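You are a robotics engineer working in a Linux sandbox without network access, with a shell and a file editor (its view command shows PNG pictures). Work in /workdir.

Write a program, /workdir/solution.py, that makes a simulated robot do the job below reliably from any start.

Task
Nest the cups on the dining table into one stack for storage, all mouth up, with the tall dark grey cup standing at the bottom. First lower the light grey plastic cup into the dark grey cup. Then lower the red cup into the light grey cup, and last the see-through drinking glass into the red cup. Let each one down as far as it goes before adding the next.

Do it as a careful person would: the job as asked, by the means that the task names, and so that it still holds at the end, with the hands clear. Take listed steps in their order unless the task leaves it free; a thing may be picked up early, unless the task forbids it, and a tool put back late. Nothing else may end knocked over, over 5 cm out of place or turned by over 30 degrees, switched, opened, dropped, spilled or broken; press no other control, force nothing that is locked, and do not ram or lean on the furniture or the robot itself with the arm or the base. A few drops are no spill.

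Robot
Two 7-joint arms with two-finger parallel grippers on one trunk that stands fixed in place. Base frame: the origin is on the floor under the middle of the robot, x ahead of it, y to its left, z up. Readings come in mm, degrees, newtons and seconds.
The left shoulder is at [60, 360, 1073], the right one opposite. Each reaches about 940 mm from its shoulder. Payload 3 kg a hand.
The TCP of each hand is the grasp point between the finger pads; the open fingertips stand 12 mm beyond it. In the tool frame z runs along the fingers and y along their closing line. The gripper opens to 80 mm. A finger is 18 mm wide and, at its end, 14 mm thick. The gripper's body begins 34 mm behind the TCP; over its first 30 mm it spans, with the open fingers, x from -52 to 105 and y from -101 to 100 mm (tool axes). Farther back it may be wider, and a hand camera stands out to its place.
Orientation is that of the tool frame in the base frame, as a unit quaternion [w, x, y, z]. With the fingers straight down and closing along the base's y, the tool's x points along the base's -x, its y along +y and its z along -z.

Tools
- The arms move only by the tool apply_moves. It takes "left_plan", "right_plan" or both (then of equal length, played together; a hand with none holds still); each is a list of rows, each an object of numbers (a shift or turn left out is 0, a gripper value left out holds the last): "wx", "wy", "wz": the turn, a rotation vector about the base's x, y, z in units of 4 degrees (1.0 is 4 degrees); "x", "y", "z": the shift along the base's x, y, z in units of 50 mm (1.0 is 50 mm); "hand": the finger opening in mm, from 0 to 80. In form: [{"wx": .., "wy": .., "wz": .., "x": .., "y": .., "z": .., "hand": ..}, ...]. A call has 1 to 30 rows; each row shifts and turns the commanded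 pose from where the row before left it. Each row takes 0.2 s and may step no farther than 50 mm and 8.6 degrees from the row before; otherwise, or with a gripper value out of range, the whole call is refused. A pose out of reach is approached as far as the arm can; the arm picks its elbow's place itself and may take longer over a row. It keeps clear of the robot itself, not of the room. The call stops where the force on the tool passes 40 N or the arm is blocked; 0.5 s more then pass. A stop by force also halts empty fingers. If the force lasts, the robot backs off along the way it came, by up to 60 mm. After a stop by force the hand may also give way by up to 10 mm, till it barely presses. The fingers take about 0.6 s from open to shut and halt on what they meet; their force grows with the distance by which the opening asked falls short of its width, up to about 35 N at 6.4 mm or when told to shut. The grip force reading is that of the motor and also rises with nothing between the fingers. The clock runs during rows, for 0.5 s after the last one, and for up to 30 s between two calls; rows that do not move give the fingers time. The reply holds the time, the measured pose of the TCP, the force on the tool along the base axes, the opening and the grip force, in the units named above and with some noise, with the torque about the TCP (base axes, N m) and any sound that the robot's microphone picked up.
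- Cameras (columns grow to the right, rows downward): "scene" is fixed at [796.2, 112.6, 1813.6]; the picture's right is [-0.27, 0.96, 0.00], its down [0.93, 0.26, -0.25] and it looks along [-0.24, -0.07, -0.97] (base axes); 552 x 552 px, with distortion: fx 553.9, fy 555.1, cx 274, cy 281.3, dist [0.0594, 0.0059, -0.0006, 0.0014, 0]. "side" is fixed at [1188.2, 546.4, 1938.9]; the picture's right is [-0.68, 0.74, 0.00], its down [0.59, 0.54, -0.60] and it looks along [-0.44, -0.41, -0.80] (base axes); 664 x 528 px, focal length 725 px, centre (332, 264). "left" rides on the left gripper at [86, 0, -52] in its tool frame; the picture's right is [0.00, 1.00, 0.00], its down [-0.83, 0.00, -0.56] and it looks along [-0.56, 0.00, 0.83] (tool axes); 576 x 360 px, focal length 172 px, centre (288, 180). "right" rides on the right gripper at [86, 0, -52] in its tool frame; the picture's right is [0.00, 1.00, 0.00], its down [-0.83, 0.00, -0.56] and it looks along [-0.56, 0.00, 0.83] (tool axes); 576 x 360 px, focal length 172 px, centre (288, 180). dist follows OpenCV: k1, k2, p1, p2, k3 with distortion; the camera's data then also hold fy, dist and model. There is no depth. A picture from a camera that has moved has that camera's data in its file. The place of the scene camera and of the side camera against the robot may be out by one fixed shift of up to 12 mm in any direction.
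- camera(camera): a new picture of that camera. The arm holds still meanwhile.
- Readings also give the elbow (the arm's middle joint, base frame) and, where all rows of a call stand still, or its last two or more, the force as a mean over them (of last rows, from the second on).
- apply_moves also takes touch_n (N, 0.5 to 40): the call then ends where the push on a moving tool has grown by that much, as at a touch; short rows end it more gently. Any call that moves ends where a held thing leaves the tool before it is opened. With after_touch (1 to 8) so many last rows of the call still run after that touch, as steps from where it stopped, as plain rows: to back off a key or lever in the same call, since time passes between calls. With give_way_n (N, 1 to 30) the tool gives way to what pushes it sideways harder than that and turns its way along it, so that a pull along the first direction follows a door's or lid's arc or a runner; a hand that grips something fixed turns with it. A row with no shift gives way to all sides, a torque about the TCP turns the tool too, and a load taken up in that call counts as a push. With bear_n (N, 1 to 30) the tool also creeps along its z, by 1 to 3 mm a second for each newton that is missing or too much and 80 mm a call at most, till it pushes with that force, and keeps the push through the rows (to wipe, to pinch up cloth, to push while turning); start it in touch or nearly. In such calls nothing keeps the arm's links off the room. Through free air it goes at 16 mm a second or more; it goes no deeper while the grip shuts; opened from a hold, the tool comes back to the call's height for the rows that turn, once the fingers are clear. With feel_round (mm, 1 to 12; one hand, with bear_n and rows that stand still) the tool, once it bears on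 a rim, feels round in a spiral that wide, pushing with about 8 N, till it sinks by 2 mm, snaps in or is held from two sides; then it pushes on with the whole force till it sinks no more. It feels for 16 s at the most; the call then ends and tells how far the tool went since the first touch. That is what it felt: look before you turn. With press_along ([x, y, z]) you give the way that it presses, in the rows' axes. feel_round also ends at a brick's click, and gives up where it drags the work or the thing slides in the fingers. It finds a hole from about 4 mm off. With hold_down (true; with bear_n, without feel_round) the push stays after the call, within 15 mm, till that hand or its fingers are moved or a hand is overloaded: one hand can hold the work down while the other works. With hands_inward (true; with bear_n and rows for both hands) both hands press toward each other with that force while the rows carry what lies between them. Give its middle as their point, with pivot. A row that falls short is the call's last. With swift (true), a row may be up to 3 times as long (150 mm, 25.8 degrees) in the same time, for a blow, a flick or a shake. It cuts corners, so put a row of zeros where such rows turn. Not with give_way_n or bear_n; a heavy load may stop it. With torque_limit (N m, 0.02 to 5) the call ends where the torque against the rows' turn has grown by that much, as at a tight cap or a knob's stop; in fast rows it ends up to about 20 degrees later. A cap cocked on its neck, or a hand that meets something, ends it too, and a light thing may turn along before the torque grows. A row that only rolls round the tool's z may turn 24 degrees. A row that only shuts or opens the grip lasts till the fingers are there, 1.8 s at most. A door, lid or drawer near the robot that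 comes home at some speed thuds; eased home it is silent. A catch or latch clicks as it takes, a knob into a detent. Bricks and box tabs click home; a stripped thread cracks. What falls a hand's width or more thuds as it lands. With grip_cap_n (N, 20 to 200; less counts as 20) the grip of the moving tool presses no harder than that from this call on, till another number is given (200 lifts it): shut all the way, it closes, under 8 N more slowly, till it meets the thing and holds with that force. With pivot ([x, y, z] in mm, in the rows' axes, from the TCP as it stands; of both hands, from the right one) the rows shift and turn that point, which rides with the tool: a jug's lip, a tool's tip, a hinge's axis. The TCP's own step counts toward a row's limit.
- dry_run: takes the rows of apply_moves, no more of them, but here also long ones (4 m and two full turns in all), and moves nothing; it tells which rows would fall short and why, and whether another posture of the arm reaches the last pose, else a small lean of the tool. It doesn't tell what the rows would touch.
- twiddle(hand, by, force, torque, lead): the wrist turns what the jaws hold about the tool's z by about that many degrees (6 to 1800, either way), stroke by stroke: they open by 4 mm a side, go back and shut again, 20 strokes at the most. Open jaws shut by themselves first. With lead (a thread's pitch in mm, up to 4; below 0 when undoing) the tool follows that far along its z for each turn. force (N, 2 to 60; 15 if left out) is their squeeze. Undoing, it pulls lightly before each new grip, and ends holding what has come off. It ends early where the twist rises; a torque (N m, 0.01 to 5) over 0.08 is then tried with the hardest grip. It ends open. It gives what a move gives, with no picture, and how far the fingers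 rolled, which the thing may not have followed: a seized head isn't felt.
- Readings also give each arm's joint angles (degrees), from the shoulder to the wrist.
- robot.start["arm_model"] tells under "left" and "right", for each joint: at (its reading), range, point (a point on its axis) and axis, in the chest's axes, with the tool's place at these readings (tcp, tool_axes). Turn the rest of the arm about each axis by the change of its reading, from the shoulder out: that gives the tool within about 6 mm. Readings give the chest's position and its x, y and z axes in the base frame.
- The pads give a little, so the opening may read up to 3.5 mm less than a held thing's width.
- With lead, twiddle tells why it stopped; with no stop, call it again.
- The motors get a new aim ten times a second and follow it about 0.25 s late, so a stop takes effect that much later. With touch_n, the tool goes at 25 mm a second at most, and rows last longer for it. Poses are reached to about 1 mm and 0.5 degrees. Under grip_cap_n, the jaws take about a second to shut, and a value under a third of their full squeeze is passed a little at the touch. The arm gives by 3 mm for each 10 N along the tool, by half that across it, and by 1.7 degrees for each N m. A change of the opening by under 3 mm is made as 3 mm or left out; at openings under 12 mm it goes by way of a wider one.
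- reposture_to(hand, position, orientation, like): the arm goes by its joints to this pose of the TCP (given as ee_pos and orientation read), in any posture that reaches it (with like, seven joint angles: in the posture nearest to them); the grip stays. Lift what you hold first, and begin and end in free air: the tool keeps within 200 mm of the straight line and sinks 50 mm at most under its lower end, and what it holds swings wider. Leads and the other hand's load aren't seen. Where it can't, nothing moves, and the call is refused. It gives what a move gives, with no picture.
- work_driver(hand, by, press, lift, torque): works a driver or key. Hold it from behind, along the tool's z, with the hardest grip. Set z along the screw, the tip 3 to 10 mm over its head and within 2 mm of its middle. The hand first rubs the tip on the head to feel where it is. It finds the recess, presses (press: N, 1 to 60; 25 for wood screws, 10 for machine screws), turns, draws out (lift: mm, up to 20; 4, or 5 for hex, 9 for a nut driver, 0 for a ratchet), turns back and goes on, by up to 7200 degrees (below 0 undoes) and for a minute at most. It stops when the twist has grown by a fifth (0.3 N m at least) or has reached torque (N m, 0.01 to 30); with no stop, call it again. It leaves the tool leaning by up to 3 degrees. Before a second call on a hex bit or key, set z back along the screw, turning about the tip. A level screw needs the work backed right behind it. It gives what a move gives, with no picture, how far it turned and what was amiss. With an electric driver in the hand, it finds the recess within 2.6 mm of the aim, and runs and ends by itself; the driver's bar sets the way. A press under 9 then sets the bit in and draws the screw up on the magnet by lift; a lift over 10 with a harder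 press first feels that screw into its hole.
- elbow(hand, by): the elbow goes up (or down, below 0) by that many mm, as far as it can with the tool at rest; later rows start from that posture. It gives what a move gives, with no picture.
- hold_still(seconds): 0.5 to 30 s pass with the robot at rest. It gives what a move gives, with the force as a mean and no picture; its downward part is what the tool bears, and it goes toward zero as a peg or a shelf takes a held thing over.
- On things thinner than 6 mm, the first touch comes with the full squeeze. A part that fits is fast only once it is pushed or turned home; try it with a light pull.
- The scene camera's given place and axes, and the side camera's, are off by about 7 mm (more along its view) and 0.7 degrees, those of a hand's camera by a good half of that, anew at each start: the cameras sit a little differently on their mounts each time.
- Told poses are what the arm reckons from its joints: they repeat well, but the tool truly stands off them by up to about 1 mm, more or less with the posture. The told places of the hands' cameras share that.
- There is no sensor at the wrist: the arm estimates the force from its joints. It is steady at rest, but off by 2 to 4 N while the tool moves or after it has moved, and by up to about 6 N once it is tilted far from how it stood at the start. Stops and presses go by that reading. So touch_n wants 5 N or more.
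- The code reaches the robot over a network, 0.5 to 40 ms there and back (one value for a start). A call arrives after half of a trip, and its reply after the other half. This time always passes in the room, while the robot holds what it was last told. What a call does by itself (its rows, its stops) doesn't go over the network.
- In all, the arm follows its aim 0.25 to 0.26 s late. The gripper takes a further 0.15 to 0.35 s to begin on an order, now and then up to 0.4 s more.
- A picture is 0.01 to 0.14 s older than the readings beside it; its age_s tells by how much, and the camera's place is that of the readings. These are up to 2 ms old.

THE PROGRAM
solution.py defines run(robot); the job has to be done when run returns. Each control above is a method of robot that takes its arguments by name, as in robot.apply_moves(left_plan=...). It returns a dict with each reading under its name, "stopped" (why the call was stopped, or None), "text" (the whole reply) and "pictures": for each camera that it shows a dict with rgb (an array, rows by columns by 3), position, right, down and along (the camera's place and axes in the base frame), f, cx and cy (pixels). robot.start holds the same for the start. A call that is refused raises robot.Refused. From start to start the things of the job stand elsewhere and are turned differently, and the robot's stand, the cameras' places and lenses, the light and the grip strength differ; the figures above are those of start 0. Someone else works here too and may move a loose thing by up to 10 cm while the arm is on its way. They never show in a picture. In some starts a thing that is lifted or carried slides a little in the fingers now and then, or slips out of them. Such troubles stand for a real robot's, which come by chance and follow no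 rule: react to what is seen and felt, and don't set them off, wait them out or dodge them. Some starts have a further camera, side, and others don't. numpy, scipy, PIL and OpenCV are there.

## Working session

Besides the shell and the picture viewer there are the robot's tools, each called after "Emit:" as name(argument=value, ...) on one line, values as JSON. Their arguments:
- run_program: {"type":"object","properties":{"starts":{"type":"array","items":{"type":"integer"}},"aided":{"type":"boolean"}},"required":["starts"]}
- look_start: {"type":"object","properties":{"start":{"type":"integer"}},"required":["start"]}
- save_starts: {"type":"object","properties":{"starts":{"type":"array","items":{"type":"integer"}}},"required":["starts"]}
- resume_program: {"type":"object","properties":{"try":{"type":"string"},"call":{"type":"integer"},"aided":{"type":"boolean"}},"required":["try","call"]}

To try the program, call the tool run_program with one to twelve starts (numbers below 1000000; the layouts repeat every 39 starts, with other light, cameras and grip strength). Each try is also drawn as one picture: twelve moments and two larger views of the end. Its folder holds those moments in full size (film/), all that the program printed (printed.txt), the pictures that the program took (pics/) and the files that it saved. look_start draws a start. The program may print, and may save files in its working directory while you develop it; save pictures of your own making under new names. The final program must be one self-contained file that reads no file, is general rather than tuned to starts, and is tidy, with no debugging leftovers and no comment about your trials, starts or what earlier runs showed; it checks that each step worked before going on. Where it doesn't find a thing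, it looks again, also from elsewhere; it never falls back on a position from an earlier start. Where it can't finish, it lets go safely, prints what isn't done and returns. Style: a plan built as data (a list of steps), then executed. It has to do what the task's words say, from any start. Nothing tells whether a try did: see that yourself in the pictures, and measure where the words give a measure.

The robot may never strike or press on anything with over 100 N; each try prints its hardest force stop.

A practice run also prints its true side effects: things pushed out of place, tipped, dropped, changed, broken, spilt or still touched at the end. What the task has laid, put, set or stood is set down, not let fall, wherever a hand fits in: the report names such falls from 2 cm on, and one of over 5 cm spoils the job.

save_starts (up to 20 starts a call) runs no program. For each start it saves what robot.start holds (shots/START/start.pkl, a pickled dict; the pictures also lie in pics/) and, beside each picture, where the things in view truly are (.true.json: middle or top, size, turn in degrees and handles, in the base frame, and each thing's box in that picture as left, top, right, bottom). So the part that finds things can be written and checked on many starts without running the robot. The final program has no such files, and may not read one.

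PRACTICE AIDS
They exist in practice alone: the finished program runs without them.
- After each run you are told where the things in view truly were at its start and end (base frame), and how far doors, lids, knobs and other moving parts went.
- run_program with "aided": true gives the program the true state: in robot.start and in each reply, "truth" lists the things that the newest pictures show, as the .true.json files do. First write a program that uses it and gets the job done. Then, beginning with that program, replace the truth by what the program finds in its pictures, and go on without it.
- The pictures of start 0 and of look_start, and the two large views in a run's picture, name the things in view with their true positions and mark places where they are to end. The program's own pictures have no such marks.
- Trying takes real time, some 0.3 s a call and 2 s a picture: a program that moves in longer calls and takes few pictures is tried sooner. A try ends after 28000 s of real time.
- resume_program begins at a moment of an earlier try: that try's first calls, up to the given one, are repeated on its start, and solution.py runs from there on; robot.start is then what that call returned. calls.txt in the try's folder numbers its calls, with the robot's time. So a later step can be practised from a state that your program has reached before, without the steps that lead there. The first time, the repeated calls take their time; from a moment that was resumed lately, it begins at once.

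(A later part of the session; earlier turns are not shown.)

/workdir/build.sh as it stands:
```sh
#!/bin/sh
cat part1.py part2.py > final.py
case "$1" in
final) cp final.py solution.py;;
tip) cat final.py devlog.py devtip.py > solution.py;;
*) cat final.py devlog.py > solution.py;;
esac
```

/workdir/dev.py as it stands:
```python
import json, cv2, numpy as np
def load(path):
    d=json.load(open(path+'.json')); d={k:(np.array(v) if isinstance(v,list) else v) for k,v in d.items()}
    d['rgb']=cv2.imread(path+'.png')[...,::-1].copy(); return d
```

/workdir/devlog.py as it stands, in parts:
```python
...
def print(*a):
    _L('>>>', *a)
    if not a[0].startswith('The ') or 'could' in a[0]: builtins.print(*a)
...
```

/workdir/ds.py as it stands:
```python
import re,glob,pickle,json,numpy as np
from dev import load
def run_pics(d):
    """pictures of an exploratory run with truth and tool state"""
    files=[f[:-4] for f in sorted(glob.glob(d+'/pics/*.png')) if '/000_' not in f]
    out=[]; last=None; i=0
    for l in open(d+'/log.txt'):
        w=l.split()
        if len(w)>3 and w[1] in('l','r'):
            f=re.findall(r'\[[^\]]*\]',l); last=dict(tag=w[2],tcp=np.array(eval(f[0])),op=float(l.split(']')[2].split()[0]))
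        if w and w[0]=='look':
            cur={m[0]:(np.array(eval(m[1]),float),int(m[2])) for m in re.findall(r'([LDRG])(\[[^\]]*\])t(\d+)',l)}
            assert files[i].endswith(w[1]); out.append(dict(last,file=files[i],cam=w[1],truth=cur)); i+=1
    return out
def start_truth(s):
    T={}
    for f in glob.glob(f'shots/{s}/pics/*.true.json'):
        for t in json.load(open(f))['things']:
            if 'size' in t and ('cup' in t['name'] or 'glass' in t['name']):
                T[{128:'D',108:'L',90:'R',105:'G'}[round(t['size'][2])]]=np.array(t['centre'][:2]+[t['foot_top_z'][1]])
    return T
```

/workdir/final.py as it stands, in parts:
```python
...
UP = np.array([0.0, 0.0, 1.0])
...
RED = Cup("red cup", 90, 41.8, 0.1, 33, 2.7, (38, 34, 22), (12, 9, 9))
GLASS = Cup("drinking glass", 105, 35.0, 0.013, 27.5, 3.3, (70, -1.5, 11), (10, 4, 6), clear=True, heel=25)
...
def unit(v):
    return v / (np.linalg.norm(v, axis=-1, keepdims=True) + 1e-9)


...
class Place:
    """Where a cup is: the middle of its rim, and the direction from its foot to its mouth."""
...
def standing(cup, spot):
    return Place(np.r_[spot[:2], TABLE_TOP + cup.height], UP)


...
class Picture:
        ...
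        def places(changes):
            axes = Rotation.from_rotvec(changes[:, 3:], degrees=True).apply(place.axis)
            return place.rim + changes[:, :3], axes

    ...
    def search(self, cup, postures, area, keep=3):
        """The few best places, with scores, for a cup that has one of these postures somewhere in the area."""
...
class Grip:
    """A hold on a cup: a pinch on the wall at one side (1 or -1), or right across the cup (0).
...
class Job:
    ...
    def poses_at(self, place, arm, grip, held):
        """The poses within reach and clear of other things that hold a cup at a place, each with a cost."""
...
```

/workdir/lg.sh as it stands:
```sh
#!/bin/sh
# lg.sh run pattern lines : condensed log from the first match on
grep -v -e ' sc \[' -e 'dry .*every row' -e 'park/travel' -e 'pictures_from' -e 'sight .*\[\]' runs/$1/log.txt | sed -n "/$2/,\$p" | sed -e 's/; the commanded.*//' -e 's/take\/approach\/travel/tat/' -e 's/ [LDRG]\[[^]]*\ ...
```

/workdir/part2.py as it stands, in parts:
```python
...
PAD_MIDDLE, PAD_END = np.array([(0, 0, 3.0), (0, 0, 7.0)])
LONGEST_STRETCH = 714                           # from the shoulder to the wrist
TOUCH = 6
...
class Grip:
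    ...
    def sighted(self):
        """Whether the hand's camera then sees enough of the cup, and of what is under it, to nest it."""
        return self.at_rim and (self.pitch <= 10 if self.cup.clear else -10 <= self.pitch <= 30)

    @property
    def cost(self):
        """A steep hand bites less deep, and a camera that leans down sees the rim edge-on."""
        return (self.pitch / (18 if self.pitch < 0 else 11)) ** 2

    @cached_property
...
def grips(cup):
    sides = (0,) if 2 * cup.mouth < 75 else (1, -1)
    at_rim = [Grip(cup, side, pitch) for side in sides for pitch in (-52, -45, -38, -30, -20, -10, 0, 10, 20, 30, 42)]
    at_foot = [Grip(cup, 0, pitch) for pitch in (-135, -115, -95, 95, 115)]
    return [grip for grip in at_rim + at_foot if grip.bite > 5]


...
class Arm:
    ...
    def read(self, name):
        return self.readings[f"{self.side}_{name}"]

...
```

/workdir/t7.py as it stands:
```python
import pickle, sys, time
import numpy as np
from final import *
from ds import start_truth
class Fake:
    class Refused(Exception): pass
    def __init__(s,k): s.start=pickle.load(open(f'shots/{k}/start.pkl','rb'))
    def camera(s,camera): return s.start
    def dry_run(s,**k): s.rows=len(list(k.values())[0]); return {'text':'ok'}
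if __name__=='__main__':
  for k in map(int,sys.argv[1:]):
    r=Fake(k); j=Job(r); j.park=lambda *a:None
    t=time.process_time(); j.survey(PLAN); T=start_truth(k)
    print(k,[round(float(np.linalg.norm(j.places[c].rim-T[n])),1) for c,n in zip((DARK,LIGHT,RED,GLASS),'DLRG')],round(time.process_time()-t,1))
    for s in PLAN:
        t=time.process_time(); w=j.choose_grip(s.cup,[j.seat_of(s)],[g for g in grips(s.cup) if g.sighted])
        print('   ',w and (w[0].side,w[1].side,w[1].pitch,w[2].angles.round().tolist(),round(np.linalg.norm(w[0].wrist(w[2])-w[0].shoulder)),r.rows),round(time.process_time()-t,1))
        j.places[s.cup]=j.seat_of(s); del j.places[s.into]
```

View /workdir/runs/013_start207/film.png

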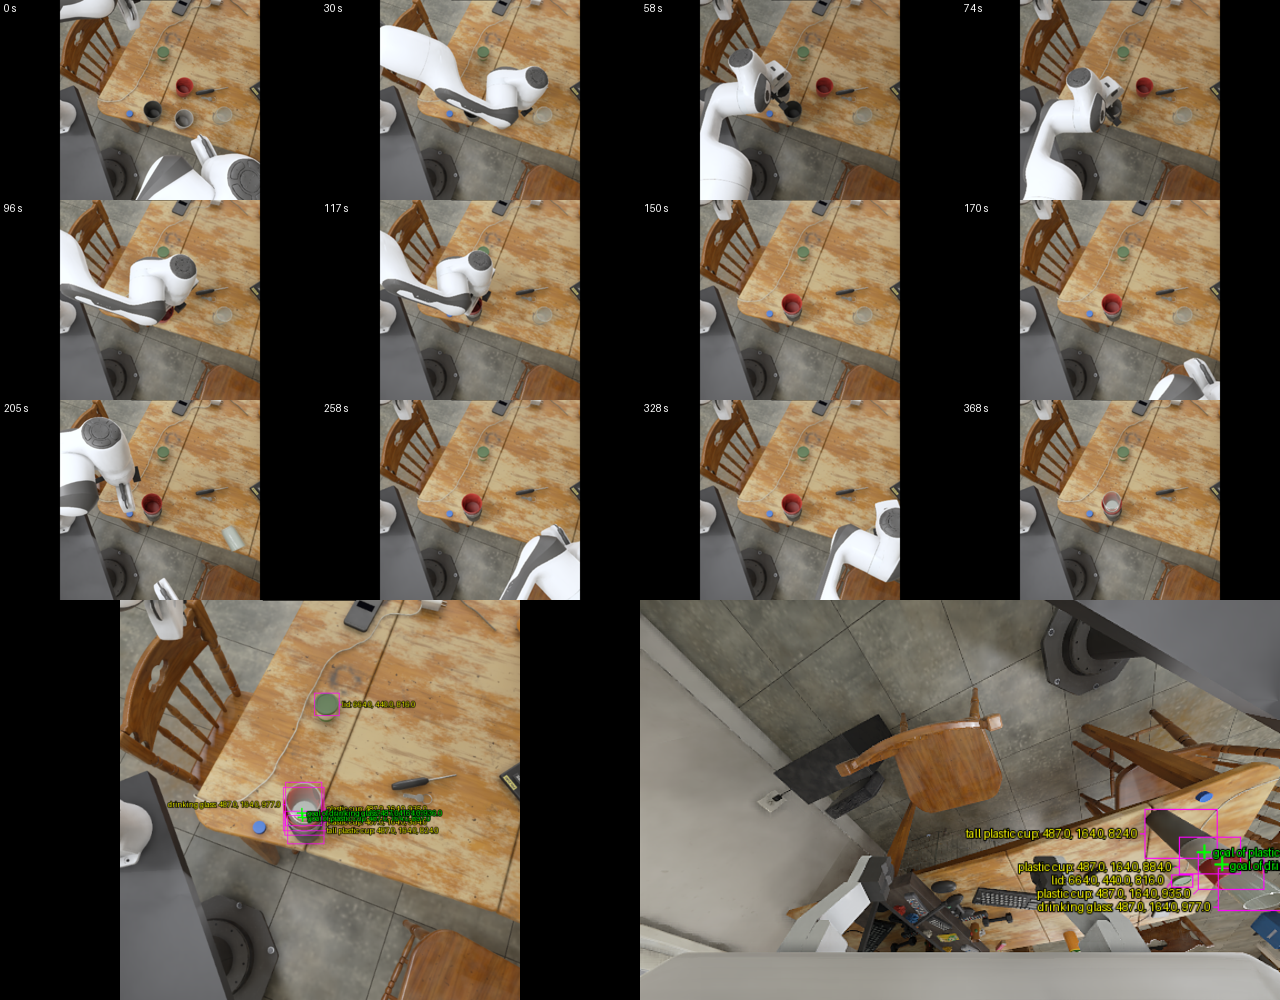

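```bash
cd /workdir && ./lg.sh 013_start207 "The red cup is in" 130 | grep -v -e 'look#' -e 'choose None' -e 'put None' -e ' sight ' | cut -c1-170; cat runs/013_start207/printed.txt
```

```text
>>> The red cup is in the light grey cup.
         choose right side0 pitch-20 @[776.0, 12.0, 849.0][204.0, -0.0, 20.0] stretch 656 0.3s
 80  124.5 r take/approach/set_fingers [420.0, -529.4, 1181.1] [-0.6, -0.5, 0.5] 80.0  
 81  131.1 r tat/move [675.7, -39.6, 1063.7] [-2.6, 0.3, -0.1] 80.0  
 82  132.4 r tat/move [775.2, 11.3, 1063.2] [-0.8, 0.3, -0.3] 80.0  
         follow drinking glass 2.6 P[777.8, 15.0, 865.0]t0.0
         follow red cup None P[487.4, 163.7, 983.8]t0.9
 84  134.9 r take/approach/move [777.0, 14.5, 916.9] [-1.6, 0.4, 0.6] 80.0  
         follow drinking glass 4.2 P[774.3, 15.8, 862.8]t2.6
 86  136.2 r take/approach/move [774.2, 17.6, 912.9] [-0.2, -0.5, 0.3] 80.0  
         follow drinking glass 0.4 P[774.2, 15.4, 862.8]t2.6
 88  137.7 r take/approach/move [774.7, 15.1, 884.9] [-1.3, -0.5, 0.9] 80.0  
         follow drinking glass 2.4 P[774.9, 15.8, 865.1]t1.3
 90  140.1 r take/feel [774.6, 15.7, 849.5] [-2.0, 0.0, 0.9] 80.0  
 91  141.5 r take/set_fingers [774.7, 15.5, 849.5] [-1.5, 0.4, 0.3] 69.3  
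 92  143.0 r rise/move [773.7, 15.9, 946.5] [-1.7, -0.4, -0.1] 19.2 stopped in row 5 (right hand): the held thing left the tool
>>> Setback: the drinking glass is no longer between the fingers.
         survey {'red ': 'P[488.6, 162.8, 983.8]t0.0', 'drin': 'P[776.7, 14.6, 865.0]t0.0'} 8.8s
         choose right side0 pitch-20 @[776.0, 14.0, 849.0][205.0, 0.0, 20.0] stretch 657 0.3s
104  171.3 r take/approach/set_fingers [599.1, -230.2, 1150.6] [-0.2, -0.1, -0.2] 80.0  
105  177.9 r tat/move [610.8, -79.7, 1066.5] [-2.1, -1.1, 0.1] 80.0  
106  179.9 r tat/move [777.1, 13.2, 1063.4] [-1.2, 0.5, -0.1] 80.0  
         follow drinking glass 1.5 P[778.0, 15.4, 865.0]t0.0
         follow red cup None P[488.6, 162.8, 983.8]t0.0
108  182.3 r take/approach/move [776.6, 15.0, 916.1] [-1.7, -0.6, 0.8] 80.0  
         follow drinking glass 3.3 P[775.3, 15.7, 863.0]t2.4
110  183.6 r take/approach/move [776.9, 15.9, 913.5] [-2.5, 0.1, 0.3] 80.0  
         follow drinking glass 0.5 P[775.1, 15.5, 862.7]t2.5
112  185.1 r take/approach/move [774.8, 16.1, 885.1] [-1.3, 0.4, 1.1] 80.0  
         follow drinking glass 2.6 P[775.9, 16.0, 865.2]t1.1
114  187.6 r take/feel [774.9, 15.6, 849.0] [-2.2, 1.2, 0.4] 80.0  
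115  189.2 r take/set_fingers [775.0, 15.6, 849.2] [-1.8, 1.1, 0.1] 68.9  
116  191.4 r rise/move [774.9, 15.8, 992.7] [-1.9, 0.1, -0.6] 0.0 stopped in row 7 (right hand): the held thing left the tool
>>> Setback: the drinking glass is no longer between the fingers.
         survey {'red ': 'P[486.2, 162.1, 983.8]t0.0', 'drin': 'P[780.5, -149.1, 795.0]t89.3h-85'} 17.9s
         choose right side0 pitch-95 @[773.0, -79.0, 801.0][95.0, -13.0, 6.0] stretch 647 1.0s
127  231.3 r take/approach/set_fingers [420.0, -199.9, 1170.1] [-1.1, -0.4, -0.2] 80.0  
128  236.1 r tat/move [753.1, -72.8, 1062.6] [-1.3, 1.0, 0.3] 80.0  
         follow drinking glass 1.7 P[780.3, -147.4, 795.0]t89.3h-89
         follow red cup None P[486.2, 162.1, 983.8]t0.0
130  238.9 r take/approach/move [758.1, -68.6, 882.4] [-1.1, -0.2, -0.2] 80.0  
         follow drinking glass 1.0 P[780.5, -147.3, 794.0]t91.7h-88
132  240.6 r take/approach/move [765.0, -75.2, 855.3] [-1.1, -0.3, 0.5] 80.0  
         follow drinking glass 2.2 P[780.4, -145.7, 795.5]t88.8h-88
134  244.1 r take/feel [775.8, -74.8, 800.5] [-1.3, -0.5, 0.8] 80.0  
135  245.7 r take/set_fingers [775.6, -75.1, 800.5] [-2.2, -0.4, 0.5] 66.4  
136  248.8 r rise/move [775.6, -75.1, 1107.7] [-0.4, 0.4, -1.7] 66.2  
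         held P[781.4, -151.8, 1096.9]t88.3h-88 bite 76.3
         put @[788.0, -116.0, 807.0][-60.0, 14.0, 5.0] P[752.6, -47.8, 795.0]t89.3h120 0.2s
139  257.9 r set_down/travel/move [643.6, -149.9, 1109.1] [-0.7, 0.9, -1.5] 66.0  
140  264.4 r set_down/travel/move [788.1, -116.1, 895.7] [-1.2, 0.3, -1.0] 66.0  
141  265.2 r set_down/travel/move [788.1, -116.3, 873.1] [-0.9, 0.2, -1.4] 66.0  
         held P[752.3, -48.5, 860.9]t89.3h120 bite 76.3
143  266.5 r set_down/move [788.3, -115.6, 861.2] [-1.6, 1.2, 0.2] 66.0  
144  268.5 r set_down/let_down/feel [788.4, -115.8, 825.3] [-1.7, -0.5, -0.2] 66.0  
145  271.5 r set_down/let_down/feel [788.5, -115.8, 807.1] [-1.5, -0.1, 0.1] 66.0 TOUCH 
         held P[753.2, -47.6, 795.3]t89.0h120 bite 76.3
         excess 0.3
147  272.8 r set_down/let_go/set_fingers [788.5, -115.8, 807.1] [-1.4, -0.1, 0.3] 80.0  
148  274.5 r set_down/let_go/move [774.7, -133.2, 887.5] [-1.1, 0.1, -0.6] 80.0  
         follow drinking glass 8.6 P[755.9, -39.5, 795.0]t89.3h121
         choose right side0 pitch30 @[763.0, -51.0, 796.0][121.0, -7.0, 59.0] stretch 686 0.7s
151  282.7 r tat/move [624.2, -104.1, 1064.1] [-0.2, -0.9, 0.6] 80.0  
152  286.4 r tat/move [731.7, -4.4, 1063.3] [0.0, -1.2, -0.2] 80.0  
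         follow drinking glass 1.0 P[756.8, -40.0, 795.0]t89.3h121
         follow red cup None P[486.2, 162.1, 983.8]t0.0
154  289.7 r take/approach/move [732.0, -6.6, 829.8] [-0.6, -0.8, -0.5] 80.0  
         follow drinking glass 1.7 P[755.8, -39.3, 796.2]t89.0h120
156  291.3 r take/approach/move [745.2, -26.0, 815.3] [-0.2, -0.7, 0.1] 80.0  
         follow drinking glass 0.8 P[756.0, -39.3, 795.5]t89.4h120
158  294.0 r take/feel [763.7, -52.2, 796.4] [0.1, 0.2, -0.4] 80.0  
159  295.7 r take/set_fingers [763.2, -51.5, 796.5] [0.3, 0.3, -1.1] 69.5  
160  298.8 r rise/move [763.6, -52.1, 1109.1] [1.0, -0.8, -1.8] 69.5  
         held P[756.8, -39.7, 1107.5]t89.5h121 bite 16.7
         put @[782.0, -86.0, 851.0][66.0, 0.0, -30.0] P[782.5, -84.6, 865.0]t0.0 0.1s
163  305.8 r set_down/travel/move [637.1, -132.3, 1108.9] [-1.8, 1.3, -2.0] 69.5  
164  311.0 r set_down/travel/move [782.5, -84.3, 916.8] [-2.0, -0.7, -0.4] 69.5  
165  311.7 r set_down/travel/move [781.5, -86.7, 915.7] [-2.0, 0.7, -0.6] 69.5  
         held P[782.2, -85.1, 929.2]t0.5 bite 16.1
167  312.8 r set_down/move [781.3, -86.6, 906.3] [-2.5, 0.4, -0.7] 69.5  
168  314.8 r set_down/let_down/feel [782.0, -86.0, 869.6] [-2.5, 0.4, -1.6] 69.5  
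169  317.9 r set_down/let_down/feel [781.7, -85.8, 851.4] [-3.2, 0.2, 0.1] 69.5 TOUCH 
         held P[783.0, -83.8, 864.8]t0.3 bite 16.0
         excess -0.2
171  319.6 r set_down/let_go/set_fingers [781.7, -85.8, 851.4] [-3.2, -0.2, 0.4] 79.6  
172  321.1 r set_down/let_go/move [781.4, -86.3, 915.0] [-1.5, -0.7, -0.5] 79.6  
         follow drinking glass 1.0 P[782.5, -83.0, 864.6]t0.5
         choose right side0 pitch-20 @[782.0, -83.0, 849.0][162.0, -0.0, 20.0] stretch 635 0.3s
175  328.3 r tat/move [747.4, -96.9, 1064.2] [-1.7, -0.9, 0.7] 79.6  
176  329.4 r tat/move [782.2, -83.5, 1063.5] [-0.8, -1.2, 0.9] 79.6  
Setback: the drinking glass is no longer between the fingers.
Setback: the drinking glass is no longer between the fingers.
```

Emit:
run_program(starts=[212,213,214,215,216,217,218,219,220,221,222,223])

```text
start 212: the program ran to its end; ended at 141 s after 98 calls; force stops 0; side effects: none; picture: runs/014_start212/film.png
truly, at the start (base frame, mm): plastic cup middle [593.0, 45.0, 814.0], turned 135.0 degrees; tall plastic cup middle [451.0, 126.0, 824.0], turned 135.0 degrees; plastic cup middle [612.0, 264.0, 805.0], turned 132.0 degrees; drinking glass middle [815.0, -216.0, 813.0], turned -128.0 degrees; door key middle [745.0, 91.0, 762.0], turned 145.0 degrees; lid middle [629.0, 405.0, 816.0], turned 135.0 degrees; screwdriver middle [777.0, 123.0, 771.0], turned -97.0 degrees
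truly, at the end (base frame, mm): plastic cup middle [451.0, 128.0, 885.0], turned 137.0 degrees; tall plastic cup middle [451.0, 128.0, 824.0], turned 133.0 degrees; plastic cup middle [451.0, 128.0, 936.0], turned 132.0 degrees; drinking glass middle [451.0, 128.0, 978.0], turned -170.0 degrees; lid middle [629.0, 405.0, 816.0], turned 135.0 degrees
truly, parts that move: keyboard delete key slides from 0 (shut) to 2 (open) mm: -0 at the start, -0 to -0 on the way, -0 at the end; keyboard zero key slides from 0 (shut) to 2 (open) mm: -0 at the start, -0 to -0 on the way, -0 at the end; keyboard nine key slides from 0 (shut) to 2 (open) mm: -0 at the start, -0 to -0 on the way, -0 at the end; keyboard p key slides from 0 (shut) to 2 (open) mm: -0 at the start, -0 to -0 on the way, -0 at the end; keyboard eight key slides from 0 (shut) to 2 (open) mm: -0 at the start, -0 to -0 on the way, -0 at the end; keyboard enter key slides from 0 (shut) to 2 (open) mm: -0 at the start, -0 to -0 on the way, -0 at the end; keyboard o key slides from 0 (shut) to 2 (open) mm: -0 at the start, -0 to -0 on the way, -0 at the end; keyboard three key slides from 0 (shut) to 2 (open) mm: -0 at the start, -0 to -0 on the way, -0 at the end

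start 213: the program ran to its end; ended at 152 s after 108 calls; force stops 0; side effects: none; picture: runs/014_start213/film.png
truly, at the start (base frame, mm): plastic cup middle [643.0, 129.0, 814.0], turned 121.0 degrees; tall plastic cup middle [521.0, 197.0, 824.0], turned 135.0 degrees; plastic cup middle [677.0, 330.0, 805.0], turned 30.0 degrees; drinking glass middle [894.0, -115.0, 813.0], turned 32.0 degrees; bottle cap middle [415.0, 254.0, 767.0], turned 135.0 degrees; lid middle [699.0, 476.0, 816.0], turned 135.0 degrees
truly, at the end (base frame, mm): plastic cup middle [519.0, 197.0, 884.0], turned 99.0 degrees; tall plastic cup middle [519.0, 197.0, 824.0], turned 130.0 degrees; plastic cup middle [519.0, 198.0, 935.0], turned -7.0 degrees; drinking glass middle [519.0, 198.0, 978.0], turned 30.0 degrees
truly, parts that move: keyboard delete key slides from 0 (shut) to 2 (open) mm: -0 at the start, -0 to -0 on the way, -0 at the end; keyboard zero key slides from 0 (shut) to 2 (open) mm: -0 at the start, -0 to -0 on the way, -0 at the end; keyboard nine key slides from 0 (shut) to 2 (open) mm: -0 at the start, -0 to -0 on the way, -0 at the end; keyboard p key slides from 0 (shut) to 2 (open) mm: -0 at the start, -0 to -0 on the way, -0 at the end; keyboard enter key slides from 0 (shut) to 2 (open) mm: -0 at the start, -0 to -0 on the way, -0 at the end; keyboard eight key slides from 0 (shut) to 2 (open) mm: -0 at the start, -0 to -0 on the way, -0 at the end; keyboard five key slides from 0 (shut) to 2 (open) mm: -0 at the start, -0 to -0 on the way, -0 at the end; keyboard four key slides from 0 (shut) to 2 (open) mm: -0 at the start, -0 to -0 on the way, -0 at the end

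start 214: the program ran to its end; ended at 141 s after 100 calls; force stops 0; side effects: none; picture: runs/014_start214/film.png
truly, at the start (base frame, mm): plastic cup middle [701.0, 29.0, 814.0], turned -159.0 degrees; tall plastic cup middle [557.0, 91.0, 824.0], turned 135.0 degrees; plastic cup middle [728.0, 224.0, 805.0], turned -3.0 degrees; drinking glass middle [820.0, -78.0, 813.0], turned 178.0 degrees; bottle cap middle [450.0, 148.0, 767.0], turned 135.0 degrees; lid middle [735.0, 370.0, 816.0], turned 135.0 degrees; modelling clay tub middle [735.0, 370.0, 789.0], turned 135.0 degrees; charging cable middle [650.0, 399.0, 740.0]
truly, at the end (base frame, mm): plastic cup middle [557.0, 92.0, 884.0], turned 177.0 degrees; tall plastic cup middle [557.0, 92.0, 824.0], turned 136.0 degrees; plastic cup middle [557.0, 92.0, 935.0], turned -7.0 degrees; drinking glass middle [556.0, 93.0, 977.0], turned 98.0 degrees
truly, parts that move: keyboard delete key slides from 0 (shut) to 2 (open) mm: -0 at the start, -0 to -0 on the way, -0 at the end; keyboard enter key slides from 0 (shut) to 2 (open) mm: -0 at the start, -0 to -0 on the way, -0 at the end; keyboard p key slides from 0 (shut) to 2 (open) mm: -0 at the start, -0 to -0 on the way, -0 at the end; keyboard colon key slides from 0 (shut) to 2 (open) mm: -0 at the start, -0 to -0 on the way, -0 at the end; keyboard shift key slides from 0 (shut) to 2 (open) mm: -0 at the start, -0 to -0 on the way, -0 at the end; keyboard zero key slides from 0 (shut) to 2 (open) mm: -0 at the start, -0 to -0 on the way, -0 at the end; keyboard nine key slides from 0 (shut) to 2 (open) mm: -0 at the start, -0 to -0 on the way, -0 at the end; keyboard eight key slides from 0 (shut) to 2 (open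) mm: -0 at the start, -0 to -0 on the way, -0 at the end

start 215: the program ran to its end; ended at 126 s after 93 calls; force stops 0; side effects: none; picture: runs/014_start215/film.png
truly, at the start (base frame, mm): plastic cup middle [646.0, 66.0, 814.0], turned -12.0 degrees; tall plastic cup middle [521.0, 126.0, 824.0], turned 135.0 degrees; plastic cup middle [691.0, 251.0, 805.0], turned -140.0 degrees; drinking glass middle [745.0, -76.0, 813.0], turned -171.0 degrees; lid middle [699.0, 405.0, 816.0], turned 135.0 degrees
truly, at the end (base frame, mm): plastic cup middle [522.0, 126.0, 885.0], turned -9.0 degrees; tall plastic cup middle [522.0, 126.0, 824.0], turned 136.0 degrees; plastic cup middle [522.0, 125.0, 936.0], turned -155.0 degrees; drinking glass middle [522.0, 125.0, 978.0], turned -134.0 degrees
truly, parts that move: keyboard delete key slides from 0 (shut) to 2 (open) mm: -0 at the start, -0 to -0 on the way, -0 at the end; keyboard zero key slides from 0 (shut) to 2 (open) mm: -0 at the start, -0 to -0 on the way, -0 at the end; keyboard nine key slides from 0 (shut) to 2 (open) mm: -0 at the start, -0 to -0 on the way, -0 at the end; keyboard p key slides from 0 (shut) to 2 (open) mm: -0 at the start, -0 to -0 on the way, -0 at the end; keyboard enter key slides from 0 (shut) to 2 (open) mm: -0 at the start, -0 to -0 on the way, -0 at the end; keyboard eight key slides from 0 (shut) to 2 (open) mm: -0 at the start, -0 to -0 on the way, -0 at the end; keyboard seven key slides from 0 (shut) to 2 (open) mm: -0 at the start, -0 to -0 on the way, -0 at the end; keyboard six key slides from 0 (shut) to 2 (open) mm: -0 at the start, -0 to -0 on the way, -0 at the end

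start 216: the program ran to its end; ended at 127 s after 101 calls; force stops 0; side effects: none; picture: runs/014_start216/film.png
truly, at the start (base frame, mm): plastic cup middle [494.0, -442.0, 814.0], turned 179.0 degrees; tall plastic cup middle [456.0, -319.0, 824.0], turned -121.0 degrees; plastic cup middle [610.0, -361.0, 805.0], turned 150.0 degrees; drinking glass middle [493.0, -542.0, 813.0], turned 28.0 degrees
truly, at the end (base frame, mm): plastic cup middle [457.0, -320.0, 884.0], turned 159.0 degrees; tall plastic cup middle [457.0, -320.0, 824.0], turned -125.0 degrees; plastic cup middle [458.0, -319.0, 935.0], turned 159.0 degrees; drinking glass middle [457.0, -320.0, 977.0], turned 57.0 degrees
truly, parts that move: keyboard delete key slides from 0 (shut) to 2 (open) mm: -0 at the start, -0 to -0 on the way, -0 at the end; keyboard zero key slides from 0 (shut) to 2 (open) mm: -0 at the start, -0 to -0 on the way, -0 at the end; keyboard nine key slides from 0 (shut) to 2 (open) mm: -0 at the start, -0 to -0 on the way, -0 at the end; keyboard enter key slides from 0 (shut) to 2 (open) mm: -0 at the start, -0 to -0 on the way, -0 at the end; keyboard p key slides from 0 (shut) to 2 (open) mm: -0 at the start, -0 to -0 on the way, -0 at the end; keyboard eight key slides from 0 (shut) to 2 (open) mm: -0 at the start, -0 to -0 on the way, -0 at the end; keyboard shift key slides from 0 (shut) to 2 (open) mm: -0 at the start, -0 to -0 on the way, -0 at the end; keyboard o key slides from 0 (shut) to 2 (open) mm: -0 at the start, -0 to -0 on the way, -0 at the end

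start 217: the program ran to its end; ended at 145 s after 104 calls; force stops 0; side effects: none; picture: runs/014_start217/film.png
truly, at the start (base frame, mm): plastic cup middle [726.0, 141.0, 814.0], turned -35.0 degrees; tall plastic cup middle [605.0, 226.0, 824.0], turned 123.0 degrees; plastic cup middle [774.0, 250.0, 805.0], turned -45.0 degrees; drinking glass middle [844.0, -43.0, 813.0], turned 25.0 degrees; bottle cap middle [450.0, 219.0, 767.0], turned 135.0 degrees
truly, at the end (base frame, mm): plastic cup middle [605.0, 228.0, 886.0], turned -16.0 degrees; tall plastic cup middle [605.0, 228.0, 824.0], turned 123.0 degrees; plastic cup middle [605.0, 227.0, 936.0], turned -91.0 degrees; drinking glass middle [605.0, 227.0, 979.0], turned 14.0 degrees
truly, parts that move: keyboard delete key slides from 0 (shut) to 2 (open) mm: -0 at the start, -0 to -0 on the way, -0 at the end; keyboard zero key slides from 0 (shut) to 2 (open) mm: -0 at the start, -0 to -0 on the way, -0 at the end; keyboard enter key slides from 0 (shut) to 2 (open) mm: -0 at the start, -0 to -0 on the way, -0 at the end; keyboard nine key slides from 0 (shut) to 2 (open) mm: -0 at the start, -0 to -0 on the way, -0 at the end; keyboard p key slides from 0 (shut) to 2 (open) mm: -0 at the start, -0 to -0 on the way, -0 at the end; keyboard o key slides from 0 (shut) to 2 (open) mm: -0 at the start, -0 to -0 on the way, -0 at the end; keyboard shift key slides from 0 (shut) to 2 (open) mm: -0 at the start, -0 to -0 on the way, -0 at the end; keyboard right key slides from 0 (shut) to 2 (open) mm: -0 at the start, -0 to -0 on the way, -0 at the end

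start 218: the program ran to its end; ended at 130 s after 93 calls; force stops 0; side effects: none; picture: runs/014_start218/film.png
truly, at the start (base frame, mm): plastic cup middle [596.0, 103.0, 814.0], turned -147.0 degrees; tall plastic cup middle [486.0, 161.0, 824.0], turned 135.0 degrees; plastic cup middle [689.0, 252.0, 805.0], turned -87.0 degrees; drinking glass middle [741.0, 21.0, 813.0], turned -163.0 degrees; bottle cap middle [379.0, 219.0, 767.0], turned 135.0 degrees; lid middle [664.0, 440.0, 816.0], turned 135.0 degrees; modelling clay tub middle [664.0, 440.0, 789.0], turned 135.0 degrees; charging cable middle [579.0, 470.0, 740.0]
truly, at the end (base frame, mm): plastic cup middle [487.0, 162.0, 886.0], turned -146.0 degrees; tall plastic cup middle [487.0, 162.0, 824.0], turned 137.0 degrees; plastic cup middle [487.0, 162.0, 936.0], turned -106.0 degrees; drinking glass middle [487.0, 162.0, 978.0], turned -177.0 degrees; lid middle [664.0, 440.0, 816.0], turned 135.0 degrees
truly, parts that move: keyboard delete key slides from 0 (shut) to 2 (open) mm: -0 at the start, -0 to -0 on the way, -0 at the end; keyboard zero key slides from 0 (shut) to 2 (open) mm: -0 at the start, -0 to -0 on the way, -0 at the end; keyboard nine key slides from 0 (shut) to 2 (open) mm: -0 at the start, -0 to -0 on the way, -0 at the end; keyboard p key slides from 0 (shut) to 2 (open) mm: -0 at the start, -0 to -0 on the way, -0 at the end; keyboard enter key slides from 0 (shut) to 2 (open) mm: -0 at the start, -0 to -0 on the way, -0 at the end; keyboard eight key slides from 0 (shut) to 2 (open) mm: -0 at the start, -0 to -0 on the way, -0 at the end; keyboard shift key slides from 0 (shut) to 2 (open) mm: -0 at the start, -0 to -0 on the way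, -0 at the end; keyboard right key slides from 0 (shut) to 2 (open) mm: -0 at the start, -0 to -0 on the way, -0 at the end

start 219: the program ran to its end; ended at 251 s after 115 calls; force stops 0; side effects: none; picture: runs/014_start219/film.png
truly, at the start (base frame, mm): plastic cup middle [649.0, 123.0, 814.0], turned 57.0 degrees; tall plastic cup middle [486.0, 161.0, 824.0], turned 135.0 degrees; plastic cup middle [697.0, 330.0, 805.0], turned 18.0 degrees; drinking glass middle [919.0, -175.0, 813.0], turned 56.0 degrees; lid middle [664.0, 440.0, 816.0], turned 135.0 degrees; modelling clay tub middle [664.0, 440.0, 789.0], turned 135.0 degrees; bottle cap middle [379.0, 219.0, 767.0], turned 135.0 degrees; charging cable middle [579.0, 470.0, 740.0]
truly, at the end (base frame, mm): plastic cup middle [484.0, 161.0, 885.0], turned 53.0 degrees; tall plastic cup middle [484.0, 161.0, 824.0], turned 130.0 degrees; plastic cup middle [484.0, 161.0, 937.0], turned -17.0 degrees; drinking glass middle [961.0, -133.0, 813.0], turned 56.0 degrees; lid middle [664.0, 440.0, 816.0], turned 135.0 degrees
truly, parts that move: keyboard delete key slides from 0 (shut) to 2 (open) mm: -0 at the start, -0 to -0 on the way, -0 at the end; keyboard zero key slides from 0 (shut) to 2 (open) mm: -0 at the start, -0 to -0 on the way, -0 at the end; keyboard enter key slides from 0 (shut) to 2 (open) mm: -0 at the start, -0 to -0 on the way, -0 at the end; keyboard nine key slides from 0 (shut) to 2 (open) mm: -0 at the start, -0 to -0 on the way, -0 at the end; keyboard p key slides from 0 (shut) to 2 (open) mm: -0 at the start, -0 to -0 on the way, -0 at the end; keyboard eight key slides from 0 (shut) to 2 (open) mm: -0 at the start, -0 to -0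 on the way, -0 at the end; keyboard three key slides from 0 (shut) to 2 (open) mm: -0 at the start, -0 to -0 on the way, -0 at the end; keyboard two key slides from 0 (shut) to 2 (open) mm: -0 at the start, -0 to -0 on the way, -0 at the end
Setback: no arm can get hold of the drinking glass.
Setback: no arm can get hold of the drinking glass.
Setback: no arm can get hold of the drinking glass.
Setback: no arm can get hold of the drinking glass.
Setback: no arm can get hold of the drinking glass.
Setback: no arm can get hold of the drinking glass.
Not done: the drinking glass is not in the red cup.

start 220: the program ran to its end; ended at 141 s after 101 calls; force stops 0; side effects: none; picture: runs/014_start220/film.png
truly, at the start (base frame, mm): plastic cup middle [626.0, 65.0, 814.0], turned 58.0 degrees; tall plastic cup middle [521.0, 126.0, 824.0], turned 135.0 degrees; plastic cup middle [699.0, 228.0, 805.0], turned -41.0 degrees; drinking glass middle [813.0, -137.0, 813.0], turned 127.0 degrees; lid middle [699.0, 405.0, 816.0], turned 135.0 degrees; modelling clay tub middle [699.0, 405.0, 789.0], turned 135.0 degrees; charging cable middle [614.0, 434.0, 740.0]
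truly, at the end (base frame, mm): plastic cup middle [521.0, 126.0, 884.0], turned 56.0 degrees; tall plastic cup middle [521.0, 126.0, 824.0], turned 132.0 degrees; plastic cup middle [521.0, 126.0, 935.0], turned -57.0 degrees; drinking glass middle [521.0, 126.0, 978.0], turned 97.0 degrees
truly, parts that move: keyboard delete key slides from 0 (shut) to 2 (open) mm: -0 at the start, -0 to -0 on the way, -0 at the end; keyboard zero key slides from 0 (shut) to 2 (open) mm: -0 at the start, -0 to -0 on the way, -0 at the end; keyboard nine key slides from 0 (shut) to 2 (open) mm: -0 at the start, -0 to -0 on the way, -0 at the end; keyboard p key slides from 0 (shut) to 2 (open) mm: -0 at the start, -0 to -0 on the way, -0 at the end; keyboard enter key slides from 0 (shut) to 2 (open) mm: -0 at the start, -0 to -0 on the way, -0 at the end; keyboard eight key slides from 0 (shut) to 2 (open) mm: -0 at the start, -0 to -0 on the way, -0 at the end; keyboard shift key slides from 0 (shut) to 2 (open) mm: -0 at the start, -0 to -0 on the way, -0 at the end; keyboard seven key slides from 0 (shut) to 2 (open) mm: -0 at the start, -0 to -0 on the way, -0 at the end

start 221: the program ran to its end; ended at 131 s after 99 calls; force stops 0; side effects: none; picture: runs/014_start221/film.png
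truly, at the start (base frame, mm): plastic cup middle [447.0, -351.0, 814.0], turned -89.0 degrees; tall plastic cup middle [408.0, -229.0, 824.0], turned 90.0 degrees; plastic cup middle [657.0, -295.0, 805.0], turned 45.0 degrees; drinking glass middle [480.0, -574.0, 813.0], turned -70.0 degrees; bottle cap middle [373.0, -114.0, 767.0], turned 90.0 degrees
truly, at the end (base frame, mm): plastic cup middle [408.0, -230.0, 885.0], turned -91.0 degrees; tall plastic cup middle [407.0, -230.0, 824.0], turned 89.0 degrees; plastic cup middle [408.0, -230.0, 936.0], turned 48.0 degrees; drinking glass middle [408.0, -231.0, 978.0], turned -22.0 degrees
truly, parts that move: keyboard delete key slides from 0 (shut) to 2 (open) mm: -0 at the start, -0 to -0 on the way, -0 at the end; keyboard zero key slides from 0 (shut) to 2 (open) mm: -0 at the start, -0 to -0 on the way, -0 at the end; keyboard nine key slides from 0 (shut) to 2 (open) mm: -0 at the start, -0 to -0 on the way, -0 at the end; keyboard p key slides from 0 (shut) to 2 (open) mm: -0 at the start, -0 to -0 on the way, -0 at the end; keyboard enter key slides from 0 (shut) to 2 (open) mm: -0 at the start, -0 to -0 on the way, -0 at the end; keyboard eight key slides from 0 (shut) to 2 (open) mm: -0 at the start, -0 to -0 on the way, -0 at the end; keyboard shift key slides from 0 (shut) to 2 (open) mm: -0 at the start, -0 to -0 on the way, -0 at the end; keyboard colon key slides from 0 (shut) to 2 (open) mm: -0 at the start, -0 to -0 on the way, -0 at the end

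start 222: the program ran to its end; ended at 139 s after 102 calls; force stops 0; side effects: none; picture: runs/014_start222/film.png
truly, at the start (base frame, mm): plastic cup middle [642.0, 65.0, 814.0], turned 46.0 degrees; tall plastic cup middle [515.0, 118.0, 824.0], turned 49.0 degrees; plastic cup middle [759.0, 252.0, 805.0], turned 144.0 degrees; drinking glass middle [808.0, -99.0, 813.0], turned 108.0 degrees; lid middle [699.0, 405.0, 816.0], turned 135.0 degrees; bottle cap middle [415.0, 183.0, 767.0], turned 135.0 degrees; modelling clay tub middle [699.0, 405.0, 789.0], turned 135.0 degrees; charging cable middle [614.0, 434.0, 740.0]
truly, at the end (base frame, mm): plastic cup middle [517.0, 119.0, 884.0], turned 12.0 degrees; tall plastic cup middle [517.0, 119.0, 824.0], turned 43.0 degrees; plastic cup middle [517.0, 119.0, 934.0], turned 151.0 degrees; drinking glass middle [517.0, 119.0, 976.0], turned 87.0 degrees
truly, parts that move: keyboard delete key slides from 0 (shut) to 2 (open) mm: -0 at the start, -0 to -0 on the way, -0 at the end; keyboard zero key slides from 0 (shut) to 2 (open) mm: -0 at the start, -0 to -0 on the way, -0 at the end; keyboard nine key slides from 0 (shut) to 2 (open) mm: -0 at the start, -0 to -0 on the way, -0 at the end; keyboard p key slides from 0 (shut) to 2 (open) mm: -0 at the start, -0 to -0 on the way, -0 at the end; keyboard enter key slides from 0 (shut) to 2 (open) mm: -0 at the start, -0 to -0 on the way, -0 at the end; keyboard eight key slides from 0 (shut) to 2 (open) mm: -0 at the start, -0 to -0 on the way, -0 at the end; keyboard seven key slides from 0 (shut) to 2 (open) mm: -0 at the start, -0 to -0 on the way, -0 at the end; keyboard six key slides from 0 (shut) to 2 (open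) mm: -0 at the start, -0 to -0 on the way, -0 at the end

start 223: the program ran to its end; ended at 143 s after 98 calls; force stops 0; side effects: none; picture: runs/014_start223/film.png
truly, at the start (base frame, mm): plastic cup middle [693.0, -85.0, 814.0], turned -58.0 degrees; tall plastic cup middle [581.0, -19.0, 824.0], turned 121.0 degrees; plastic cup middle [785.0, 129.0, 805.0], turned 105.0 degrees; drinking glass middle [803.0, -189.0, 813.0], turned -93.0 degrees
truly, at the end (base frame, mm): plastic cup middle [581.0, -19.0, 885.0], turned -140.0 degrees; tall plastic cup middle [581.0, -19.0, 824.0], turned 116.0 degrees; plastic cup middle [581.0, -19.0, 935.0], turned 107.0 degrees; drinking glass middle [581.0, -19.0, 976.0], turned -61.0 degrees
truly, parts that move: keyboard delete key slides from 0 (shut) to 2 (open) mm: -0 at the start, -0 to -0 on the way, -0 at the end; keyboard zero key slides from 0 (shut) to 2 (open) mm: -0 at the start, -0 to -0 on the way, -0 at the end; keyboard nine key slides from 0 (shut) to 2 (open) mm: -0 at the start, -0 to -0 on the way, -0 at the end; keyboard eight key slides from 0 (shut) to 2 (open) mm: -0 at the start, -0 to -0 on the way, -0 at the end; keyboard seven key slides from 0 (shut) to 2 (open) mm: -0 at the start, -0 to -0 on the way, -0 at the end; keyboard p key slides from 0 (shut) to 2 (open) mm: -0 at the start, -0 to -0 on the way, -0 at the end; keyboard six key slides from 0 (shut) to 2 (open) mm: -0 at the start, -0 to -0 on the way, -0 at the end; keyboard o key slides from 0 (shut) to 2 (open) mm: -0 at the start, -0 to -0 on the way, -0 at the end
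```

```bash
cd /workdir && export OMP_NUM_THREADS=1 OPENBLAS_NUM_THREADS=1 && ./lg.sh 014_start219 "The red cup is in" 14 | cut -c1-150; python - <<'E'
from ds import start_truth
import numpy as np,glob,re
S=[np.array([60,360]),np.array([60,-360])]
D=lambda p:min(np.linalg.norm(p[:2]-s) for s in S)
for c in 'DLRG': print(c,sorted(int(D(start_truth(k)[c])) for k in range(39))[-14:])
# moves by the other person, from the logs
for run in sorted(glob.glob('runs/00[89]*')+glob.glob('runs/01[34]*')):
    first={};out=[];done=set()
    for l in open(run+'/log.txt'):
        if l.startswith('>>> Setback') and 'fingers' in l: break
        m=re.search(r'survey (\{.*\})',l)
        if m and not first: first={k:np.array(eval(v[1:v.index(']')+1])) for k,v in eval(m[1]).items()}
        m=re.search(r'follow (.{4}).* ([\d.]+) P(\[[^\]]*\])',l)
        if m and float(m[2])>25 and m[1] not in done:
            p=np.array(eval(m[3])); d=p-first[m[1]]; done.add(m[1])
            if abs(d[2])<20: out.append((m[1],int(np.hypot(*d[:2])),int(np.degrees(np.arctan2(d[1],d[0]))),int(D(first[m[1]])),int(D(p))))
    if out: print(run[5:],out)
E
```

```text
>>> The red cup is in the light grey cup.
         choose right side0 pitch-45 @[927.0, -178.0, 856.0][189.0, 0.0, 45.0] stretch 690 0.1s
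 71  101.7 r tat/move [705.3, -224.6, 1062.8] [-0.7, -0.2, 1.3] 80.0  
 72  103.6 r tat/move [927.9, -177.8, 1062.5] [-0.9, 1.6, 0.8] 80.0  
 73    look#22 right 
         follow drinking glass 10.8 P[918.6, -175.2, 865.0]t0.0
         follow red cup None P[485.4, 160.1, 982.9]t1.2
 74  105.9 r take/approach/move [917.0, -175.5, 915.9] [-0.8, 2.3, 1.1] 80.0  
 75    look#23 right 
         follow drinking glass 55.6 P[958.0, -135.9, 863.6]t2.1
         choose None 0.1s
         choose None 0.2s
         choose None 0.2s
         choose None 0.2s
D [534, 535, 538, 543, 559, 561, 565, 565, 581, 581, 585, 587, 588, 622]
L [681, 690, 701, 701, 707, 708, 721, 731, 735, 738, 740, 741, 747, 767]
R [685, 693, 697, 706, 707, 710, 721, 722, 722, 728, 730, 753, 756, 760]
G [813, 813, 823, 828, 828, 835, 843, 845, 858, 864, 868, 869, 874, 878]
008_start104 [('drin', 52, -45, 472, 522)]
008_start108 [('ligh', 58, 113, 672, 628)]
013_start201 [('ligh', 61, -171, 682, 627)]
013_start203 [('ligh', 29, -160, 772, 751)]
013_start207 [('ligh', 76, -25, 618, 695)]
013_start211 [('ligh', 42, -17, 669, 711)]
014_start212 [('drin', 56, -1, 766, 822)]
014_start216 [('ligh', 61, 154, 443, 384)]
014_start219 [('drin', 51, 55, 887, 925)]
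```

```bash
cd /workdir && export OMP_NUM_THREADS=1 OPENBLAS_NUM_THREADS=1 && cat > t21.py <<'E'
from t7 import *
import final
j=Job(Fake(24)); j.park=lambda *a:None; arm=j.arms[1]
j.places={RED:Place(np.array([484,161,982.]),UP)}
d=unit(np.array([901,227,0.]))
for L in (714,717):
  final.LONGEST_STRETCH=L
  for side in (0,1,-1):
    o=[]
    for pitch in (-60,-56,-52,-45,-38,45,52):
        g=Grip(GLASS,side,pitch); best=0
        for D in range(880,960,2):
            p=standing(GLASS,arm.shoulder+d*D); j.places[GLASS]=p
            if j.poses_at(p,arm,g,g.held): best=D
        o.append((pitch,round(float(g.bite),1),best))
    print(L,side,o)
E
python t21.py
```

```text
714 0 [(-60, 5.4, 916), (-56, 7.1, 916), (-52, 8.8, 916), (-45, 11.3, 912), (-38, 13.6, 902), (45, 11.3, 912), (52, 8.8, 916)]
714 1 [(-60, 5.4, 930), (-56, 7.1, 928), (-52, 8.8, 926), (-45, 11.3, 920), (-38, 13.6, 910), (45, 11.3, 920), (52, 8.8, 924)]
714 -1 [(-60, 5.4, 920), (-56, 7.1, 920), (-52, 8.8, 920), (-45, 11.3, 916), (-38, 13.6, 908), (45, 11.3, 920), (52, 8.8, 926)]
717 0 [(-60, 5.4, 920), (-56, 7.1, 918), (-52, 8.8, 918), (-45, 11.3, 914), (-38, 13.6, 906), (45, 11.3, 914), (52, 8.8, 918)]
717 1 [(-60, 5.4, 932), (-56, 7.1, 930), (-52, 8.8, 928), (-45, 11.3, 922), (-38, 13.6, 914), (45, 11.3, 922), (52, 8.8, 928)]
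717 -1 [(-60, 5.4, 922), (-56, 7.1, 924), (-52, 8.8, 922), (-45, 11.3, 918), (-38, 13.6, 910), (45, 11.3, 922), (52, 8.8, 928)]
```

```bash
cd /workdir && python - <<'E'
s=open('part2.py').read()
def rep(a,b):
    global s
    assert s.count(a)==1,(s.count(a),a)
    s=s.replace(a,b)
rep("LONGEST_STRETCH = 714 ","LONGEST_STRETCH = 717 ")
rep('''        return self.at_rim and (self.pitch <= 10 if self.cup.clear else -10 <= self.pitch <= 30)
''','''        return (not self.side and -52 <= self.pitch <= 10) if self.cup.clear else -10 <= self.pitch <= 30
''')
rep('''        """A steep hand bites less deep, and a camera that leans down sees the rim edge-on."""
        return (self.pitch / (18 if self.pitch < 0 else 11)) ** 2
''','''        """A steep hand bites less deep, a camera that leans down sees the rim edge-on, and glass is heavy."""
        return (self.pitch / (18 if self.pitch < 0 else 11)) ** 2 + 10 * abs(self.side) * self.cup.clear
''')
rep('''    sides = (0,) if 2 * cup.mouth < 75 else (1, -1)
    at_rim = [Grip(cup, side, pitch) for side in sides for pitch in (-52, -45, -38, -30, -20, -10, 0, 10, 20, 30, 42)]
''','''    sides = (0, 1, -1) if 2 * cup.mouth < 75 else (1, -1)
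    pitches = (-60, -52, -45, -38, -30, -20, -10, 0, 10, 20, 30, 42)
    at_rim = [Grip(cup, side, pitch) for side, pitch in product(sides, pitches)]
''')
open('part2.py','w').write(s)
E
./build.sh
```

```text
(no output)
```

Emit:
run_program(starts=[219], aided=true)

```text
start 219: the program ran to its end; ended at 602 s after 240 calls; force stops 0; side effects: jelly glass was dropped, not set down; picture: runs/015_start219/film.png
truly, at the start (base frame, mm): plastic cup middle [649.0, 123.0, 814.0], turned 57.0 degrees; tall plastic cup middle [486.0, 161.0, 824.0], turned 135.0 degrees; plastic cup middle [697.0, 330.0, 805.0], turned 18.0 degrees; drinking glass middle [919.0, -175.0, 813.0], turned 56.0 degrees; lid middle [664.0, 440.0, 816.0], turned 135.0 degrees; modelling clay tub middle [664.0, 440.0, 789.0], turned 135.0 degrees; bottle cap middle [379.0, 219.0, 767.0], turned 135.0 degrees; charging cable middle [579.0, 470.0, 740.0]
truly, at the end (base frame, mm): plastic cup middle [481.0, 160.0, 884.0], turned 57.0 degrees; tall plastic cup middle [481.0, 160.0, 824.0], turned 133.0 degrees; plastic cup middle [481.0, 159.0, 937.0], turned -15.0 degrees; drinking glass middle [502.0, -344.0, 34.0], turned 150.0 degrees; lid middle [664.0, 440.0, 816.0], turned 135.0 degrees
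truly, parts that move: keyboard delete key slides from 0 (shut) to 2 (open) mm: -0 at the start, -0 to -0 on the way, -0 at the end; keyboard zero key slides from 0 (shut) to 2 (open) mm: -0 at the start, -0 to -0 on the way, -0 at the end; keyboard enter key slides from 0 (shut) to 2 (open) mm: -0 at the start, -0 to -0 on the way, -0 at the end; keyboard nine key slides from 0 (shut) to 2 (open) mm: -0 at the start, -0 to -0 on the way, -0 at the end; keyboard p key slides from 0 (shut) to 2 (open) mm: -0 at the start, -0 to -0 on the way, -0 at the end; keyboard eight key slides from 0 (shut) to 2 (open) mm: -0 at the start, -0 to -0 on the way, -0 at the end; keyboard o key slides from 0 (shut) to 2 (open) mm: -0 at the start, -0 to -0 on the way, -0 at the end; keyboard seven key slides from 0 (shut) to 2 (open) mm: -0 at the start, -0 to -0 on the way, -0 at the end
Setback: the drinking glass is no longer between the fingers.
Setback: the drinking glass is nowhere to be seen.
Setback: the drinking glass is nowhere to be seen.
Setback: the drinking glass is nowhere to be seen.
Setback: the drinking glass is nowhere to be seen.
Setback: the drinking glass is nowhere to be seen.
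Not done: the drinking glass is not in the red cup.
```

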